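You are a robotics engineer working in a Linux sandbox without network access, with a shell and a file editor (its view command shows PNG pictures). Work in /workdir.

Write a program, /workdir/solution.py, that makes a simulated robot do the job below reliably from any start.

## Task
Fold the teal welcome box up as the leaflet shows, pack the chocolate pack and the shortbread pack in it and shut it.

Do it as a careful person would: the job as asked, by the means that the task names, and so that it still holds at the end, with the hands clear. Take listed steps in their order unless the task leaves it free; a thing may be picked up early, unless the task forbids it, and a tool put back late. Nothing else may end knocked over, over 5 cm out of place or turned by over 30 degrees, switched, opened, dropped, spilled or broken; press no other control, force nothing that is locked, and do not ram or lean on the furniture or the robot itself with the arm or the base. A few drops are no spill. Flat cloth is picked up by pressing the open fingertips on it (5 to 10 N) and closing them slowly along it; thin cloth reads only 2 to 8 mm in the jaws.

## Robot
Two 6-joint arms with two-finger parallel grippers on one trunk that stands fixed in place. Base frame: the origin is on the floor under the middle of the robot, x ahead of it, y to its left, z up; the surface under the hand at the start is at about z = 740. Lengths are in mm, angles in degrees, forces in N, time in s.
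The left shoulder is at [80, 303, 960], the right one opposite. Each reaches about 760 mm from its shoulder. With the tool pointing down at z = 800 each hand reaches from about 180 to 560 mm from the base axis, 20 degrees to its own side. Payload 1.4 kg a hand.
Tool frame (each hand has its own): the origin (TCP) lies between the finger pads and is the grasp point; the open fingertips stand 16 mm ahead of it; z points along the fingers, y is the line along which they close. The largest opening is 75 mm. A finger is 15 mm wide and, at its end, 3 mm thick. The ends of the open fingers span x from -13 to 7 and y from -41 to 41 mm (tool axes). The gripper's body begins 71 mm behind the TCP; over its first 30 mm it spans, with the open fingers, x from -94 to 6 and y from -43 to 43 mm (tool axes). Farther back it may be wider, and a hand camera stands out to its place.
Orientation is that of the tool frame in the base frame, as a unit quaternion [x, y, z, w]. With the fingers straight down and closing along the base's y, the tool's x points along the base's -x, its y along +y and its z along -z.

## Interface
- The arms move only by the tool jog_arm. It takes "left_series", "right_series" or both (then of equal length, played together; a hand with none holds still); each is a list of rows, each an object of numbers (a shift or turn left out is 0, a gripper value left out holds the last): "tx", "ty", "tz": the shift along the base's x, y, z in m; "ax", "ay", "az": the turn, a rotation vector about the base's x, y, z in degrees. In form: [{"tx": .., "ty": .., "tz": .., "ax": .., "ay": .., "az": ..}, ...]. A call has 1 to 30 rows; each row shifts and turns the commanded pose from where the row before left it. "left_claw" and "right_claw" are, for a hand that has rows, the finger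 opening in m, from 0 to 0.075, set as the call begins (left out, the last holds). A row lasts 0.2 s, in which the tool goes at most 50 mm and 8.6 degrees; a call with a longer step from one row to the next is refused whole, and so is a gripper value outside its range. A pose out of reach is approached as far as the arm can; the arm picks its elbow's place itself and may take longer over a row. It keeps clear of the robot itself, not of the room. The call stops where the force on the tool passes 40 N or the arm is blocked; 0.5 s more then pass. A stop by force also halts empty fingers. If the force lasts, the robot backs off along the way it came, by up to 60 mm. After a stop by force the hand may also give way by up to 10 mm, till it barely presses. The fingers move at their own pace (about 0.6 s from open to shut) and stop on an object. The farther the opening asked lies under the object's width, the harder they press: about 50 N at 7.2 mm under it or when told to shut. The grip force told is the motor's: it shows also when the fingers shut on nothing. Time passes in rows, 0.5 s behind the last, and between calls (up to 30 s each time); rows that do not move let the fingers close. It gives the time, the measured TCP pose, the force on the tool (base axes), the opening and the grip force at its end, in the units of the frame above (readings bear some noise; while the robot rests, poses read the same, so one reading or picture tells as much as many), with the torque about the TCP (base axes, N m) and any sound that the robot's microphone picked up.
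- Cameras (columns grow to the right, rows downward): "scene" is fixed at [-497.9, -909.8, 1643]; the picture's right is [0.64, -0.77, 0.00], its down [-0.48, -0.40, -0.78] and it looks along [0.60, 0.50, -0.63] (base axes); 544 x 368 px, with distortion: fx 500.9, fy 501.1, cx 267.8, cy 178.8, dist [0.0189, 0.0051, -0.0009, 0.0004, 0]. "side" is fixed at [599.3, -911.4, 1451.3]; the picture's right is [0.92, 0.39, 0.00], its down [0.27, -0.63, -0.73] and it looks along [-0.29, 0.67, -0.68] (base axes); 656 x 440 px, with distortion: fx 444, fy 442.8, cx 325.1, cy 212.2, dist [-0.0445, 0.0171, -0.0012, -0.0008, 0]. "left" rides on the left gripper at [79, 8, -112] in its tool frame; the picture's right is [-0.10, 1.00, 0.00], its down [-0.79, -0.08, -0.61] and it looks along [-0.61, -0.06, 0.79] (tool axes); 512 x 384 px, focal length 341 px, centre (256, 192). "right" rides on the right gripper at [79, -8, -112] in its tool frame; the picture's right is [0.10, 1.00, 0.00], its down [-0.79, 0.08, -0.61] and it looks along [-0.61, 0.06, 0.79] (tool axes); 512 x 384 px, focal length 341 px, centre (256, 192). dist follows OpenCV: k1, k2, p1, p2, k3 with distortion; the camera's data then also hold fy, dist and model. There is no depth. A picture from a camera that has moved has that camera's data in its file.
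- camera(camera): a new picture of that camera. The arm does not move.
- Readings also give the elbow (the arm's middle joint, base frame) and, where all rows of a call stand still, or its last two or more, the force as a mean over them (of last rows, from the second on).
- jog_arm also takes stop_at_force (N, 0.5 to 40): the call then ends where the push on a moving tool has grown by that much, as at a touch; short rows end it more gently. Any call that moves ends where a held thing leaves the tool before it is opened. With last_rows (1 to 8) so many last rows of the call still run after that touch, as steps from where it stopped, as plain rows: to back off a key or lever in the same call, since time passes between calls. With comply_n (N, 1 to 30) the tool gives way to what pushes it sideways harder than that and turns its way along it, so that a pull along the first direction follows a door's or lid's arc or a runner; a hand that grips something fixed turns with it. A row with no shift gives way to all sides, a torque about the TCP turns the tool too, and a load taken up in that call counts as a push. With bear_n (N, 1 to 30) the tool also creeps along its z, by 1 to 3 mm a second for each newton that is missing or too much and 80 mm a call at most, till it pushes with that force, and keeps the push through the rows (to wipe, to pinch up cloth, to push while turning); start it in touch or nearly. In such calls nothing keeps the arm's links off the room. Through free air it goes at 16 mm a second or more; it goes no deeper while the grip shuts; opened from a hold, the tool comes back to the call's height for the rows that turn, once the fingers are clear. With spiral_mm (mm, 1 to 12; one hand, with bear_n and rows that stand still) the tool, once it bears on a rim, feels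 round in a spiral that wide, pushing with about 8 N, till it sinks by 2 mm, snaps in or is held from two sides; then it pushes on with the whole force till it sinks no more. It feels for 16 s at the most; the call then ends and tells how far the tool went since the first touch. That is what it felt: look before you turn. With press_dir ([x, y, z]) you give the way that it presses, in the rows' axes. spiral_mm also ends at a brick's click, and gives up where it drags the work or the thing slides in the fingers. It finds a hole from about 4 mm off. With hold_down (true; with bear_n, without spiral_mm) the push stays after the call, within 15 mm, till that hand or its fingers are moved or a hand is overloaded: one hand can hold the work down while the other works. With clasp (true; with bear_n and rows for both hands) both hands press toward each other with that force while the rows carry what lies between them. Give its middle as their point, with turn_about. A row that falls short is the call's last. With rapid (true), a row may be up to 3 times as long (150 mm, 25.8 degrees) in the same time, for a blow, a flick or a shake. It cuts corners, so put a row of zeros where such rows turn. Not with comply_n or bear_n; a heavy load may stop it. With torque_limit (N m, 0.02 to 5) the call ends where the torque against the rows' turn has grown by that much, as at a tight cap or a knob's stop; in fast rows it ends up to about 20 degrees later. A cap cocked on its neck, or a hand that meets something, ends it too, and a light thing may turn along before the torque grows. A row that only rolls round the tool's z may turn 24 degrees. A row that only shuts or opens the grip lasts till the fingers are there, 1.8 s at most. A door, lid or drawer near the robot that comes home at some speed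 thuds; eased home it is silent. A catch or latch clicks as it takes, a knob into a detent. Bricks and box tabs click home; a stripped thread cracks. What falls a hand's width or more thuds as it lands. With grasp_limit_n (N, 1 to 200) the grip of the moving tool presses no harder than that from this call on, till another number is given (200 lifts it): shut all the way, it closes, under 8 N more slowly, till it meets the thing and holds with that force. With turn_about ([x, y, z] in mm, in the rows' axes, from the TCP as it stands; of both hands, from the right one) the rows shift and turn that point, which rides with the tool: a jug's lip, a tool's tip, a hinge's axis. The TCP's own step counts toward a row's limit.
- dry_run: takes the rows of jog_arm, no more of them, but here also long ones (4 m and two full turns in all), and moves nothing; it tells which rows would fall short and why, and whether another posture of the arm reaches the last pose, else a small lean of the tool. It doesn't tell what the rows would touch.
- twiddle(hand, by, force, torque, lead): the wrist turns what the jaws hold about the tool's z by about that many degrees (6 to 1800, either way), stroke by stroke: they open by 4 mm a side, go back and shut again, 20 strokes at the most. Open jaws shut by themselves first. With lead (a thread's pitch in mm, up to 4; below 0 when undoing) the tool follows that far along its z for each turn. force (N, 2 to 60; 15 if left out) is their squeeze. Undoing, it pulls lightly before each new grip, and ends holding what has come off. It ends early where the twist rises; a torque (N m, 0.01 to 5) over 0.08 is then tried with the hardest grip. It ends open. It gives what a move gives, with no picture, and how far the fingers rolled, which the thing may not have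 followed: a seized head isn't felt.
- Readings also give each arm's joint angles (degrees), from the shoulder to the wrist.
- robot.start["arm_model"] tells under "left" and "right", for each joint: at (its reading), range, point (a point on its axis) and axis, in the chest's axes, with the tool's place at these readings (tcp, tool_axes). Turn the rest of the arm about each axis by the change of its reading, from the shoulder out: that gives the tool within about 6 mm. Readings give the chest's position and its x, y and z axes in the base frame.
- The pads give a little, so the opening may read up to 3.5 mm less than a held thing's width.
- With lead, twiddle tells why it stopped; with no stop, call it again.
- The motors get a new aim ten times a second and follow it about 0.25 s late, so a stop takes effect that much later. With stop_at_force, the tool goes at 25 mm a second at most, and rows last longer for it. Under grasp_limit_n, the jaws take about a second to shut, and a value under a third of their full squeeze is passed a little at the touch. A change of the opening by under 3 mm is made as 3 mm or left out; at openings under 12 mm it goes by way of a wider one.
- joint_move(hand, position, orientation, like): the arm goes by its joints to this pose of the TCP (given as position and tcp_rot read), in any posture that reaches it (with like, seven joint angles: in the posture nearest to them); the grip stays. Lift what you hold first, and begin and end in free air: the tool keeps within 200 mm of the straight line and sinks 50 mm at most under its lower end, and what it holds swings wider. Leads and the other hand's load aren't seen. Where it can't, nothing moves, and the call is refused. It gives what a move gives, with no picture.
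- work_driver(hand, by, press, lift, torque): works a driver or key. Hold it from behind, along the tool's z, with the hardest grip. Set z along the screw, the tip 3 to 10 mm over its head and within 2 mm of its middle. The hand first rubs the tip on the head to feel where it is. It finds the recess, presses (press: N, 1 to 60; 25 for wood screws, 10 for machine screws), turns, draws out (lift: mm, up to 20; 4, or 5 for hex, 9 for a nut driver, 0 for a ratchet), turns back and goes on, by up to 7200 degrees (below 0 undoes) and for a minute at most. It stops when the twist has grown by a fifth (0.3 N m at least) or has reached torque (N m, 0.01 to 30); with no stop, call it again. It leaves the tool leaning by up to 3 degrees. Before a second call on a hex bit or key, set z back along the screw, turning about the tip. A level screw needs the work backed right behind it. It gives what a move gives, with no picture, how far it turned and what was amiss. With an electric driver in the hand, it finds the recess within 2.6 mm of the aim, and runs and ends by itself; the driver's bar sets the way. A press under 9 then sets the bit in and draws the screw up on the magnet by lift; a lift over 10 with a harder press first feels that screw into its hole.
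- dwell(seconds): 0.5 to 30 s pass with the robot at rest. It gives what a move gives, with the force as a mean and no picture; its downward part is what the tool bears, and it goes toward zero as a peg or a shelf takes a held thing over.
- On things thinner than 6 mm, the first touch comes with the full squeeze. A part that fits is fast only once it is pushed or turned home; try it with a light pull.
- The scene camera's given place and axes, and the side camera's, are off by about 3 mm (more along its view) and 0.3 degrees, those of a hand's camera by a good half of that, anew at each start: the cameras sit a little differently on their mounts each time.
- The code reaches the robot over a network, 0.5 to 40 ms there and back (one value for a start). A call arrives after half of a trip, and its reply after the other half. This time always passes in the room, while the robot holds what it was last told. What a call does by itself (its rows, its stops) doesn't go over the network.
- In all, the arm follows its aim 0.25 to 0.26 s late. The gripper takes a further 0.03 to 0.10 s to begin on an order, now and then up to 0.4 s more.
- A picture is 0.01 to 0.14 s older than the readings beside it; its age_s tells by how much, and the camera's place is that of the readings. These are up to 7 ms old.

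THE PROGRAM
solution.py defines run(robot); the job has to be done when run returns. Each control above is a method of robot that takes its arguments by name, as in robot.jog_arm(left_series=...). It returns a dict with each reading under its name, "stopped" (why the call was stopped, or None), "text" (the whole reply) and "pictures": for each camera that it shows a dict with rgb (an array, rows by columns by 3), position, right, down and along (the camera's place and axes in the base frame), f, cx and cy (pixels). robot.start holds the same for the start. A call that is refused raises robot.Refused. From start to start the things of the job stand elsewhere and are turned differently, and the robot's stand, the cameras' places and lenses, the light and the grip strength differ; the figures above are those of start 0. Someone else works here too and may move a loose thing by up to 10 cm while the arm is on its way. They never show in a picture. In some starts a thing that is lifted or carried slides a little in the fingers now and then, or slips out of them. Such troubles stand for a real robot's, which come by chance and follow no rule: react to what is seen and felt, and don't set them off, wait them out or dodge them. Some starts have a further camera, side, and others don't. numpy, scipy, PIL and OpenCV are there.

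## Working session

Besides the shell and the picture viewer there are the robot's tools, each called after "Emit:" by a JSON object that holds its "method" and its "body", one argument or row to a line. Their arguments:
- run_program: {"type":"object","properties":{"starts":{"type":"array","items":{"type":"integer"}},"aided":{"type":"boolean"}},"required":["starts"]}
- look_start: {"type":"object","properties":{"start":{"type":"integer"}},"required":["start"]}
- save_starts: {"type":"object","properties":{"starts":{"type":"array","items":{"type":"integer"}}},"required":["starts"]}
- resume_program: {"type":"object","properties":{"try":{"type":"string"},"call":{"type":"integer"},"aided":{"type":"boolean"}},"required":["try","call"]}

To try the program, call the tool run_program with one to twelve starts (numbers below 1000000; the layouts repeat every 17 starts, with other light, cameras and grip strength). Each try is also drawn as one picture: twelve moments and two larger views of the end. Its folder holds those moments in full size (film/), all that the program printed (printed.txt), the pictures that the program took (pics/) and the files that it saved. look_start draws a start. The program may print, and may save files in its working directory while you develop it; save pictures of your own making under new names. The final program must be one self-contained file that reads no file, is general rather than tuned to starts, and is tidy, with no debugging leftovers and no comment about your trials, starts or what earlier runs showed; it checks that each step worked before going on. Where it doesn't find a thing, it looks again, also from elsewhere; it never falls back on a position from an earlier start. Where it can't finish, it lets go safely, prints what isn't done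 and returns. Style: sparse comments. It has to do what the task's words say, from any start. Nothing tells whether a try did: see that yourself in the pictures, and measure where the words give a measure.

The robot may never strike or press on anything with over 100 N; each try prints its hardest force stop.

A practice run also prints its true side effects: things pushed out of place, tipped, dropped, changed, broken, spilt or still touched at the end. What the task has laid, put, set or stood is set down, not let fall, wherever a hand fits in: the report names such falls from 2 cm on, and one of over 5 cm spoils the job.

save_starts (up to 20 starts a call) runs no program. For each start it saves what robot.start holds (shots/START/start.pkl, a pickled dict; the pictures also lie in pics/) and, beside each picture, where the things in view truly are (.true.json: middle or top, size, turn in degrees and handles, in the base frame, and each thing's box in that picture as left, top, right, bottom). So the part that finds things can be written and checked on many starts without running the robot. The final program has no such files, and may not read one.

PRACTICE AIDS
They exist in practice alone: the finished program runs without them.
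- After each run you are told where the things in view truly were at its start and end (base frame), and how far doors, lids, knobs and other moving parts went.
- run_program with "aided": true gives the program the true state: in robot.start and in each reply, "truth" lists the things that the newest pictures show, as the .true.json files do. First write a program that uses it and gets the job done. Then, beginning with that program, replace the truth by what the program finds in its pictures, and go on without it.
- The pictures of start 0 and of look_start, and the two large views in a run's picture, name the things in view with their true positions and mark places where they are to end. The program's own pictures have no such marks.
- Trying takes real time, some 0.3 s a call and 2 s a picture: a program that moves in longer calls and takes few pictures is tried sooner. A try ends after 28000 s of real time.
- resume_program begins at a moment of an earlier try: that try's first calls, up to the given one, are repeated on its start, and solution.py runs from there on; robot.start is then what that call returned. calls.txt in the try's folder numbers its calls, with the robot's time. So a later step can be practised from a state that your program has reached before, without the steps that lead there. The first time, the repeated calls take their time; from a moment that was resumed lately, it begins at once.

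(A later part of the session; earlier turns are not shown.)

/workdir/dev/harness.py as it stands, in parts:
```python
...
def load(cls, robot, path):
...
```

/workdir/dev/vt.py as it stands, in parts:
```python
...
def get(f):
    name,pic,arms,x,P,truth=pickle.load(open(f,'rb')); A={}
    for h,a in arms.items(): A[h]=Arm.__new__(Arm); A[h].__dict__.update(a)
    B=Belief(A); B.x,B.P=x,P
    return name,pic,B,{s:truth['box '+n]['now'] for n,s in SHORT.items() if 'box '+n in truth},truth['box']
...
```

Emit:
{"method": "resume_program", "body": {
  "try": "078_start7",
  "call": 833,
  "aided": true
}}

```text
start 7: the program ran to its end; ended at 2136 s after 244 calls; force stops 0; side effects: none; picture: runs/082_start7/film.png
truly, at the start (base frame, mm): teal welcome box middle [308.0, -10.0, 741.0], turned -153.0 degrees; chocolate pack middle [421.0, 267.0, 749.0], turned 93.0 degrees; teal welcome box inside top [309.0, -12.0, 743.0], turned -153.0 degrees; shortbread pack middle [294.0, 238.0, 750.0], turned 8.0 degrees; teal welcome box right side middle [205.0, -63.0, 741.0], turned to 0.0 degrees (shut 90.0, open 0.0); teal welcome box front wall middle [259.0, 84.0, 741.0], turned to -0.0 degrees (shut 90.0, open 0.0); teal welcome box wall top middle [246.0, 109.0, 741.0], turned to -0.0 degrees (shut 90.0, open 0.0); teal welcome box right front ear middle [155.0, 32.0, 741.0], turned to -0.0 degrees (shut 90.0, open 0.0); teal welcome box back wall middle [357.0, -104.0, 741.0], turned to -0.0 degrees (shut 90.0, open 0.0); teal welcome box right back ear middle [254.0, -157.0, 741.0], turned to 0.0 degrees (shut 90.0, open 0.0); teal welcome box inner wall middle [234.0, 133.0, 741.0], turned to 0.0 degrees (shut 90.0, open 0.0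); teal welcome box left side middle [411.0, 43.0, 741.0], turned to 0.0 degrees (shut 90.0, open 0.0); teal welcome box left front ear middle [361.0, 139.0, 741.0], turned to -0.0 degrees (shut 90.0, open 0.0); teal welcome box left back ear middle [459.0, -51.0, 741.0], turned to 0.0 degrees (shut 90.0, open 0.0); teal welcome box lid middle [403.0, -194.0, 741.0], turned to 0.0 degrees (shut 90.0, open 0.0); teal welcome box right lid wing middle [311.0, -246.0, 741.0], turned to 0.0 degrees (shut 90.0, open 0.0)
truly, at the end (base frame, mm): teal welcome box middle [403.0, 15.0, 741.0], turned -179.0 degrees; chocolate pack middle [443.0, 26.0, 752.0], turned 93.0 degrees; teal welcome box inside top [403.0, 13.0, 743.0], turned -179.0 degrees; shortbread pack middle [363.0, 23.0, 753.0], turned -90.0 degrees; teal welcome box wall top middle [401.0, 93.0, 791.0], turned to 80.9 degrees (shut 90.0, open 0.0); teal welcome box inner wall middle [401.0, 90.0, 767.0], turned to 98.2 degrees (shut 90.0, open 0.0); teal welcome box front wall middle [401.0, 97.0, 766.0], turned to 89.5 degrees (shut 90.0, open 0.0); teal welcome box right front ear middle [338.0, 92.0, 767.0], turned to 89.6 degrees (shut 90.0, open 0.0); teal welcome box left front ear middle [464.0, 95.0, 766.0], turned to 89.6 degrees (shut 90.0, open 0.0); teal welcome box right back ear middle [340.0, -68.0, 766.0], turned to 82.9 degrees (shut 90.0, open 0.0); teal welcome box right side middle [311.0, 13.0, 766.0], turned to 88.9 degrees (shut 90.0, open 0.0); teal welcome box left side middle [495.0, 17.0, 766.0], turned to 89.1 degrees (shut 90.0, open 0.0); teal welcome box right lid wing middle [319.0, -195.0, 771.0], turned to 84.3 degrees (shut 90.0, open 0.0); teal welcome box back wall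 middle [405.0, -91.0, 742.0], turned to 1.5 degrees (shut 90.0, open 0.0); teal welcome box left back ear middle [469.0, -65.0, 766.0], turned to 83.9 degrees (shut 90.0, open 0.0); teal welcome box lid middle [408.0, -192.0, 752.0], turned to 5.6 degrees (shut 90.0, open 0.0)
truly, parts that move: teal welcome box right side turns from 90 (shut) to 0 (open) degrees: 0 at the start, 0 to 126.9 on the way, 88.9 at the end; teal welcome box front wall turns from 90 (shut) to 0 (open) degrees: -0 at the start, -0.3 to 92.9 on the way, 89.5 at the end; teal welcome box wall top turns from 90 (shut) to 0 (open) degrees: -0 at the start, -0.2 to 98.1 on the way, 80.9 at the end; teal welcome box right front ear turns from 90 (shut) to 0 (open) degrees: -0 at the start, -0.1 to 141.5 on the way, 89.6 at the end; teal welcome box back wall turns from 90 (shut) to 0 (open) degrees: -0 at the start, -1.1 to 90.5 on the way, 1.5 at the end; teal welcome box right back ear turns from 90 (shut) to 0 (open) degrees: 0 at the start, -1.1 to 140.6 on the way, 82.9 at the end; teal welcome box inner wall turns from 90 (shut) to 0 (open) degrees: 0 at the start, -1 to 108.3 on the way, 98.2 at the end; teal welcome box left side turns from 90 (shut) to 0 (open) degrees: 0 at the start, 0 to 139.2 on the way, 89.1 at the end
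```

```bash
cd /workdir/dev; ./G 082_start7 200 '^look|checkpoint| nip|bear| over |short|sight|shut tip' | sed 's/ [0-9]*,-*[0-9]* y-*[0-9]*//' | cut -c1-170 | head -70
```

```text
838 stage 1 tip [ 11.5 -76.2 28.1] w 9.0 
842 take hold of the flap ('right', 1, -30, 0, {'back': 50, 'flap': 0}) ('left', -1, 0, 0, {}) 0.75 
853 stage 2 tip [ -7.7 89. 222.6] w 2.1 back=85 lid=6 flap=-0
855 stage 3 tip [ -3.4 231.9 170.7] w 2.1 lid=1
856 stage 4 tip [ -3.9 233. 138.8] w 2.1 back=38 flap=108
858 stage 5 tip [ -4.4 233.1 156.7] w 2.1 flap=65
 seen back 38 true 38 in 2
 seen flap 63 true 63 in 2
871 carry chocolate ('left', -1, 0, 0, 1) 0.31 
877 took tip [ 50.8 -313.8 4. ] w 49.6 27.1 
889 carried tip [-38.8 -0. 6.2] w 49.6 26.5 -0.8 
904 took tip [ -92.8 -311.2 4.9] w 51.0 20.7 
915 carried tip [38.7 3.5 7.1] w 51.0 20.1 -0.8 
919 shut the lid (1, -30, 12) (-20, 0, 60, 270) 0.18 
925 lid 90 tip [ 6.5 57.4 191.1] w 75.0 -3.2 [-6.5 -6. -0.9] back=85 lid=6
926 lid 126 tip [ 6.5 -20.3 165.4] w 75.0 -0.0 [-5.9 -8.9 -1.4] back=90 lid=36
927 lid 135 tip [ 6.7 -34. 152.9] w 75.0 -1.8 [-5.6 -8.6 -1.1] lid=44
928 lid 144 tip [ 7.2 -46.3 137.8] w 75.0 -2.6 [-4.6 -8.8 0.2] lid=53
929 narrow tip [ 7.4 -47. 116.3] w 50.0 1.5 lid=63
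930 hook (152, (79.7)) [ 6.8 -69. 103.4] [ 3.6 -71.1 102.6] [ 0.2 -0.2 0.2] back=87 lid=67 flap=77
931 hook (152, (96.8)) [ 6.8 -61.7 98.7] [ 5.5 -59.9 96.6] [-0.6 -0.4 0.1] back=84 lid=70 flap=98
932 hook (152, (114.0)) [ 6.8 -53.3 96.4] [ 12.2 -29.3 68.1] [-6. 1.9 0.2] back=86 lid=80 flap=116
933 hook (158, 112.0) [ 6.8 -58.2 83.6] [ 8.5 -49.2 96.4] [-5.9 1.9 0.1] lid=69 flap=66
934 hook (163, 110.0) [ 6.8 -61.5 72.5] [ 8.1 -56.6 74. ] [-6.4 2.6 -0.2] back=90 lid=74
935 hook (168, 108.0) [ 6.8 -63.9 61.1] [ 6.1 -60.9 63.8] [-6.2 2.3 -0.1] lid=78
936 unhooked tip [ 10.5 -53.9 79. ] w 50.0 lid=84 flap=52
937 home 2 tip [ 9.3 -57.9 68.5] w 50.0 [-0.9 -2.8 12. ] lid=87 flap=20
938 home 4 tip [ 9.3 -57.8 67.1] w 50.0 [-0.4 -1.2 11.9] flap=13
939 home 7 tip [ 9.3 -58.1 66.3] w 49.8 [-1.2 -2.8 15.6] 
 seen lid -6 true 52 in 4
947 move the box ('left', -1, 15, 0, {'place': array([400. , 10. , 3.1])}) None 0.45 
952 stage 1 tip [ -13.1 -110.9 28.1] w 9.0 
965 shut the lid (1, -30, 12) (-20, 0, 60, 270) 0.18 
971 lid 90 tip [ 6.5 49.5 196.3] w 75.0 4.3 [-6.4 -4.8 -1.7] lid=54 flap=33
 ! 976 jog_arm stopped in row 5 (right hand): the held thing left the tool
 seen back 93 true 52 in 4
985 shut the lid (1, -30, 12) (-20, 0, 60, 270) 0.18 
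992 lid 90 tip [ 5.4 57.2 192.5] w 75.0 -3.2 [-7.6 -5.2 -0.7] 
 ! 997 jog_arm stopped in row 5 (right hand): the held thing left the tool
 seen back 93 true 52 in 4
1014 carry chocolate ('left', -1, -20, 28, 1) 0.01 
1015 TROUBLE the left hand has no free way to [446. 64. 824.] 
1022 lay the lid down (45, 20) ('left', -1, 0, 0, {}) 0.58 
 seen back 2 true 2 in 2
1035 lay the lid down (0, 10) ('left', -1, 0, 0, {}) 0.51 
 seen back 3 true 2 in 2
1049 lay the lid down (0, 10) ('left', -1, 0, 0, {}) 0.57 
 seen back 4 true 2 in 2
1063 lay the lid down (0, 10) ('left', -1, 0, 0, {}) 0.62 
 seen back 3 true 2 in 2
1077 LOOP back 
cpu 66 calls 1077 time 2136.1
```

View /workdir/runs/082_start7/film.png

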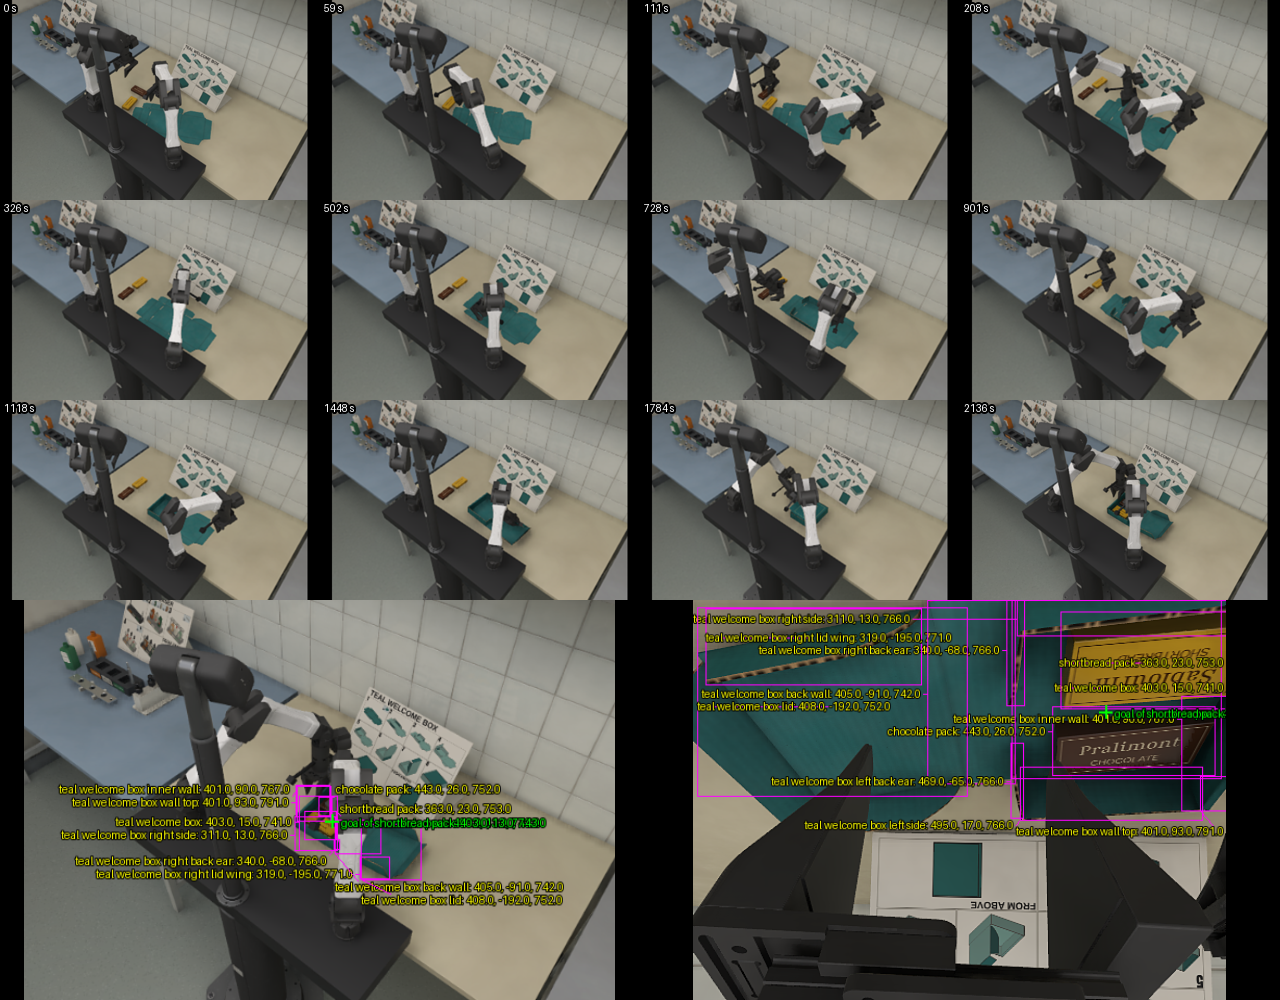

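```bash
cd /workdir/dev; grep -E "^9[23][0-9]|^9[4][0-9]" ../runs/082_start7/log.txt | cut -c1-200 | head -24; cat > /tmp/tr.py <<'E'
import pickle,sys,numpy as np
np.set_printoptions(precision=1,suppress=True,linewidth=200)
T=pickle.load(open(f'/workdir/runs/{sys.argv[1]}/trace.pkl','rb'))
for n,name,k,r,a in T:
    if int(sys.argv[2])<=n<=int(sys.argv[3]):
        h=sys.argv[4]
        rows=k.get(h+'_series',[])
        print(n,name,len(rows),'sum',np.array([[x.get(c,0)*(1000 if c[0]=='t' else 1) for c in ('tx','ty','tz','ax','ay','az')] for x in rows]).sum(0) if rows else '',r.get(h+'_position'),r.get(h+'_joint angles'),r.get(h+'_wrist_force'),r.get(h+'_grip_force'))
E
python3 /tmp/tr.py 082_start7 928 937 right
```

```text
925 lid 90 tip [  6.5  57.4 191.1] w 75.0 -3.2436627236231343 [-6.5 -6.  -0.9] T 394,9 y-180 back=85 lid=6
926 lid 126 tip [  6.5 -20.3 165.4] w 75.0 -0.01030542175468171 [-5.9 -8.9 -1.4] T 394,9 y-180 back=90 lid=36
927 lid 135 tip [  6.7 -34.  152.9] w 75.0 -1.8491478438750033 [-5.6 -8.6 -1.1] T 394,9 y-180 lid=44
928 lid 144 tip [  7.2 -46.3 137.8] w 75.0 -2.6829747436546834 [-4.6 -8.8  0.2] T 394,9 y-180 lid=53
929 narrow tip [  7.4 -47.  116.3] w 50.0 1.5386882041874823 T 394,9 y-180 lid=63
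930 hook  (152, np.float64(79.7730491659997)) [  6.8 -69.  103.4] [  3.6 -71.1 102.6] [ 0.2 -0.2  0.2] T 394,9 y-180 back=87 lid=67 flap=77
931 hook  (152, np.float64(96.88652458299984)) [  6.8 -61.7  98.7] [  5.5 -59.9  96.6] [-0.6 -0.4  0.1] T 394,9 y-180 back=84 lid=70 flap=98
932 hook  (152, np.float64(114.0)) [  6.8 -53.3  96.4] [ 12.2 -29.3  68.1] [-6.   1.9  0.2] T 389,-21 y-180 back=86 lid=80 flap=116
933 hook  (158, 112.0) [  6.8 -58.2  83.6] [  8.5 -49.2  96.4] [-5.9  1.9  0.1] T 390,-23 y-180 lid=69 flap=66
934 hook  (163, 110.0) [  6.8 -61.5  72.5] [  8.1 -56.6  74. ] [-6.4  2.6 -0.2] T 390,-23 y-180 back=90 lid=74
935 hook  (168, 108.0) [  6.8 -63.9  61.1] [  6.1 -60.9  63.8] [-6.2  2.3 -0.1] T 390,-23 y-180 lid=78
936 unhooked tip [ 10.5 -53.9  79. ] w 50.0 T 389,-23 y-180 lid=84 flap=52
937 home 2 tip [  9.3 -57.9  68.5] w 50.0 [-0.9 -2.8 12. ] T 390,-23 y-180 lid=87 flap=20
938 home 4 tip [  9.3 -57.8  67.1] w 50.0 [-0.4 -1.2 11.9] T 390,-23 y-180 flap=13
939 home 7 tip [  9.3 -58.1  66.3] w 49.8 [-1.2 -2.8 15.6] T 390,-23 y180 
941 free tip [  3.1 -65.3 165.5] w 50.0 T 390,-22 y180 bear-=86 lid=52 flap=30
947 move the box  ('left', -1, 15, 0, {'place': array([400. ,  10. ,   3.1])}) None 0.45 T 390,-22 y180 
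928 jog_arm 5 sum [ -0.7  13.  -16.7  -3.1   0.1   0. ] [379.4, 53.4, 889.6] [47.2, 25.5, 0.0, 98.7, 23.0, 99.0, 46.2] [-4.6, -8.8, 0.2] 0.0
929 jog_arm 4 sum [  6.5   6.2 -16.5  -0.4  -1.7  -0. ] [379.5, 55.3, 868.8] [47.9, 28.5, 0.0, 98.4, 21.9, 100.4, 46.2] [-4.7, -7.7, 1.5] 0.1
930 jog_arm 5 sum [-10.3 -21.  -18.7 -30.8   2.6   2. ] [382.1, 58.4, 858.7] [53.7, 46.2, 0.0, 68.2, 53.0, 116.9, 44.9] [-5.9, -11.1, -0.4] 0.2
931 jog_arm 2 sum [  4.4 -18.8  10.1   0.1  -1.2  -1.1] [382.1, 45.8, 853.6] [53.3, 45.5, 0.0, 70.9, 52.4, 118.2, 44.7] [6.0, 13.6, 1.1] 0.9
932 jog_arm 2 sum [-12.8 -19.9 -31.2  -1.    4.4  -0. ] [375.0, 16.7, 826.4] [51.6, 44.1, 0.0, 79.5, 47.9, 117.5, 42.7] [3.8, 7.8, 2.5] 3.8
933 jog_arm 2 sum [ 6.3 31.  23.4 -4.8 -2.2 -0.4] [377.9, 39.5, 856.7] [53.9, 51.0, 0.0, 60.6, 64.0, 120.3, 44.8] [-6.0, -10.9, -1.4] 0.6
934 jog_arm 2 sum [  1.4  11.6 -19.4  -3.1  -0.    0.3] [378.2, 48.5, 836.1] [55.1, 59.5, 0.0, 50.3, 70.2, 122.1, 46.1] [-6.2, -14.8, -0.9] 0.1
935 jog_arm 2 sum [  1.2   5.1 -10.5  -2.9  -0.    0.3] [380.0, 53.8, 826.8] [55.9, 66.4, 0.0, 39.8, 76.6, 123.9, 46.7] [-7.2, -15.6, -0.4] 0.0
936 jog_arm 9 sum [ 5.7 14.7 21.2 43.8 -2.2 -1. ] [377.5, 60.9, 831.7] [48.9, 33.5, 0.0, 99.2, 17.7, 101.6, 46.8] [4.0, 7.6, 0.7] 0.1
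937 jog_arm 4 sum [-11.8  -4.7 -50.5  -4.2   1.7   0.3] [376.4, 66.5, 820.7] [49.4, 35.0, 0.0, 100.0, 14.7, 101.6, 47.2] [-0.9, -2.8, 12.0] 0.1
```

```bash
cd /workdir/dev; sed -n '/^class Sight/,/^def find_blank/p' see.py; python3 /tmp/tr.py 082_start7 930 934 left | cut -c1-120
```

```text
class Sight:
    """One picture against the belief. The unknowns are the changes of the camera's pose, the box's place and the creases."""

    def __init__(self, belief, name, picture):
        self.view, self.box, self.A = belief.view(name, picture), belief.x[belief.BOX].copy(), belief.sensitivity(name, picture)
        for pack in belief.packs.values():
            self.view.fill(self.view.hidden, pack.corners(3), hull=True)
        self.C, self.R, self.S = self.view.C, self.view.R, self.A @ belief.P @ self.A.T
        self.vague, self.anew = np.sqrt(np.trace(self.S[3:6, 3:6])), {}
        shift, turn = (0.6 + 150 * self.vague ** 2, 0.12 * RAD + 0.3 * self.vague ** 2) if name in SIGN else (0.2, 0.02 * RAD)
        self.S[:6, :6] += np.diag(np.repeat([shift, turn], 3) ** 2)

    def edges(self, y):
        self.view.C, self.view.R = self.C + y[:3], rot(y[3:6]) @ self.R
        return visible_edges(self.view, self.box[:3] + y[6:9], self.box[3:] + y[9:])

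    def fit(self, y, skip, limits=(22, 16, 11, 7, 5, 3, 2.5), anew=(), spread=0.0):
        """Unknowns listed in anew forget what was believed and begin at y."""
        fit = SimpleNamespace(y=y.copy(), mean=np.zeros(len(y)), S=self.S.copy(), share=0.0, merit=0.0,
                              anew={**self.anew, **{k: (y[k], s) for k, s in zip(anew, np.ones(len(anew)) * spread)}})
        for k, (value, sd) in fit.anew.items():
            fit.mean[k], fit.S[k], fit.S[:, k] = value, 0, 0
            fit.S[k, k] = sd ** 2
        prior = np.linalg.inv(fit.S)
        for limit in limits:
            uv, n, J, panel = self.edges(fit.y)
            uv, n, J = (a[~skip[panel]] for a in (uv, n, J))
            if len(uv) < 10:
                fit.share = fit.merit = 0.0
                break
            reach = np.clip(3.5 * np.sqrt(((J @ fit.S) * J).sum(1)), 2.5, limit)
            offset, found = find_edges(self.view, uv, n, reach)
            move = np.zeros(len(y))
            for _ in range(3):
                weight = found / (1 + ((offset - J @ move) / (0.25 * reach)) ** 2) / (0.6 + 0.1 * reach) ** 2
                fit.after = np.linalg.inv(J.T @ (J * weight[:, None]) + prior)
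                move = fit.after @ (J.T @ (weight * offset) - prior @ (fit.y - fit.mean))
            fit.y += move
            fit.uv, fit.good, fit.rest = uv, found & (np.abs(offset - J @ move) < 1.2), offset - J @ move
            fit.share, fit.merit = fit.good.sum() / max(len(uv), 25), 2 * fit.good.sum() - len(uv) - 15 * bool(fit.anew)
        return fit

    def refit(self, far, skip):
        """Fit as if the box had been moved."""
        y = np.zeros(len(self.S))
        self.view.C, self.view.R = self.C, self.R
        y[6:9] = slide_box_onto_teal(self.view, self.box[:3], self.box[3:], far) - self.box[:3]
        return self.fit(y, skip, anew=[6, 7, 8], spread=np.array([8, 8, 3 * RAD]))

    def sweep(self, y, name):
        """For each angle of one crease, the edges that are found less those that are missing."""
        k, y, scores = 9 + CREASES.index(name), y.copy(), []
        for angle in SWEEP * RAD:
            y[k] = angle - self.box[k - 6]
            uv, n, J, _ = self.edges(y)
            if len(uv):
                slack = 1.5 + 1.5 * RAD * np.abs(J[:, k])
                offset, found = find_edges(self.view, uv, n, slack + 1)
                scores.append((2 * found / (1 + (offset / slack) ** 4) - 1).sum())
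            else:
                scores.append(0)
        return np.array(scores)


GRID_ORIGIN, GRID_STEP, GRID_SHAPE = np.array([-100.0, -900.0]), 4.0, (300, 420)


def table_grid(z=TABLE):
    cells = np.indices(GRID_SHAPE).transpose(1, 2, 0) * GRID_STEP + GRID_ORIGIN
    return np.concatenate([cells, np.full(GRID_SHAPE + (1,), z)], -1)


def find_blank(views):
930 jog_arm 0 sum  [416.4, 109.3, 805.0] [6.0, 48.1, 0.0, 102.6, 18.2, 27.7, 14.9] [-0.2, 0.4, 12.6] 42.3
931 jog_arm 0 sum  [416.3, 109.3, 804.9] [6.0, 48.1, 0.0, 102.6, 18.2, 27.7, 14.9] [-0.3, 1.5, 13.6] 42.0
932 jog_arm 0 sum  [406.6, 120.6, 765.3] [6.0, 51.0, 0.0, 103.6, 17.8, 35.1, 13.6] [0.5, 0.8, 2.1] 42.0
933 jog_arm 0 sum  [407.1, 123.0, 762.0] [6.0, 51.0, 0.0, 103.6, 17.8, 36.3, 13.0] [-0.4, 0.0, 2.0] 42.3
934 jog_arm 0 sum  [407.0, 123.0, 761.9] [6.0, 51.0, 0.0, 103.6, 17.8, 36.3, 13.0] [-0.2, -0.9, 2.2] 42.3
```

```bash
cd /workdir/dev; sed -n '/^class Belief/,/^class Sight/p' see.py; cat packs.py | sed -n '/def stowed/,$p'
```

```text
class Belief:
    """Joint Gaussian estimate of both arms' calibration, the fixed cameras, the box's place and its creases."""
    SLOT = {'left': slice(0, 31), 'right': slice(31, 62), 'scene': slice(62, 68), 'side': slice(68, 74)}
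    BOX = slice(74, 77 + len(CREASES))

    def __init__(self, arms, packs):
        self.arms, self.packs = arms, packs
        fixed = np.r_[3, 3, 3, np.full(3, 0.3 * RAD)]
        self.x = np.r_[CAL_MEAN, CAL_MEAN, np.zeros(15 + len(CREASES))]
        self.P = np.diag(np.r_[CAL_SD, CAL_SD, fixed, fixed, 10, 10, 0.05, np.full(len(CREASES), 1e-3)] ** 2)

    @property
    def place(self):
        return self.x[74:77]

    @property
    def angles(self):
        return self.x[77:]

    @property
    def state(self):
        return np.r_[self.x[self.BOX], 0]

    def angle(self, name):
        return self.angles[CREASES.index(name)] / RAD

    def doubt(self, name):
        k = 77 + CREASES.index(name)
        return np.sqrt(self.P[k, k]) / RAD

    def loosen(self, mm=0.0, turn=0.0, creases=0.0):
        self.P[self.BOX, self.BOX] += np.diag(np.r_[mm, mm, turn * RAD, creases * RAD * (self.angles > 0.1)] ** 2)

    def expect(self, name, degrees, spread):
        k = 77 + CREASES.index(name)
        self.x[k], self.P[k], self.P[:, k] = degrees * RAD, 0, 0
        self.P[k, k] = (spread * RAD) ** 2

    def assume(self, state):
        """Expect the box in a state that a hand should have left it in."""
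        self.place[:] = state[:3]
        for name, now, angle in zip(CREASES, self.angles.copy(), state[3:]):
            if abs(angle - now) > 1e-3:
                self.expect(name, angle / RAD, 8)

    def camera(self, name, picture, values):
        if name in self.arms:
            return self.arms[name].camera(values)
        return picture['position'] + values[:3], rot(values[3:]) @ camera_axes(picture)

    def view(self, name, picture):
        view = View(picture, *self.camera(name, picture, self.x[self.SLOT[name]]))
        view.hide_arms(self.arms, name if name in self.arms else None)
        view.level = teal_level(view)
        return view

    def sensitivity(self, name, picture):
        """How the camera's pose, the box's place and the creases follow from the state."""
        slot = self.SLOT[name]
        C0, R0 = self.camera(name, picture, self.x[slot])
        A = np.zeros((9 + len(CREASES), len(self.x)))
        A[6:, self.BOX] = np.eye(3 + len(CREASES))
        for k in range(slot.start, slot.stop):
            values = self.x[slot].copy()
            values[k - slot.start] += 1e-4
            C, R = self.camera(name, picture, values)
            D = R @ R0.T
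            A[:6, k] = np.r_[C - C0, D[2, 1], D[0, 2], D[1, 0]] * 1e4
        return A

    def update(self, name, picture, free=None, scores=None):
        """Fit the model to a picture and return the share of its edges that was found. The crease free may
        stand at any angle; how well each of SWEEP fits is added to scores."""
        sight = Sight(self, name, picture)
        y = np.zeros(len(sight.S))
        if sight.vague > 1.5 * RAD:
            turn_camera_onto_box(sight.view, self.place, self.angles)
            y[3:6] = rotvec(sight.view.R @ sight.R.T)
        skip = MOVED_BY[:, CREASES.index(free)] if free else np.zeros(len(NAMES), bool)
        fit = sight.fit(y, skip)
        for far in (40, 140):
            if fit.share < 0.82 and sight.vague < 1.5 * RAD:
                fit = max(fit, sight.refit(far, skip), key=lambda f: f.merit)
        sight.anew = fit.anew
        if free and fit.share > 0.5:
            total, k = scores + sight.sweep(fit.y, free), 9 + CREASES.index(free)
            fit.y[k] = SWEEP[total.argmax()] * RAD - self.angles[k - 9]
            fit = sight.fit(fit.y, skip & False, (5, 3, 2.5), [k], 4 * RAD)
            if fit.share > SURE:
                scores[:] = total
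        sight.view.marks = fit
        if fit.share > SURE:
            for k, (value, spread) in fit.anew.items():
                j = self.BOX.start + k - 6
                self.x[j], self.P[j], self.P[:, j] = self.x[j] + value, 0, 0
                self.P[j, j] = spread ** 2
            K = self.P @ sight.A.T @ np.linalg.inv(fit.S)
            self.x += K @ (fit.y - fit.mean)
            self.P -= K @ (fit.S - fit.after) @ K.T
            self.P = (self.P + self.P.T) / 2
            for hand, arm in self.arms.items():
                arm.cal = self.x[self.SLOT[hand]].copy()
        return sight.view, fit.share


SWEEP = np.arange(-6, 153, 3.0)
SURE = 0.72


class Sight:
    def stowed(self, name):
        corners = self.in_box(self.packs[name].corners())
        return self.packs[name].size[2] < 30 and np.abs(corners[:, 0]).max() < 80 and -63 < corners[:, 1].min() and corners[:, 1].max() < 72

    def stow(self, name):
        """Lay a pack in the tray, in that half which the other leaves free."""
        others = [self.in_box(pack.centre) for other, pack in self.packs.items() if other != name and other not in self.loose()]
        self.locate('left')
        pack = self.spot_pack(name)
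        if not self.stowed(name):
            x = -37 * (np.sign(others[0][0]) if others else 1 if name in self.loose() else -np.sign(self.in_box(pack.centre)[0]))
            self.carry(name, Pack(PACKS[name], self.spot(x, 4, 2 * HALF + PACKS[name][2] / 2), self.belief.place[2] + np.pi / 2))
            self.spot_pack(name)


OVERVIEW = (-0.55, 0, 0.83)
```

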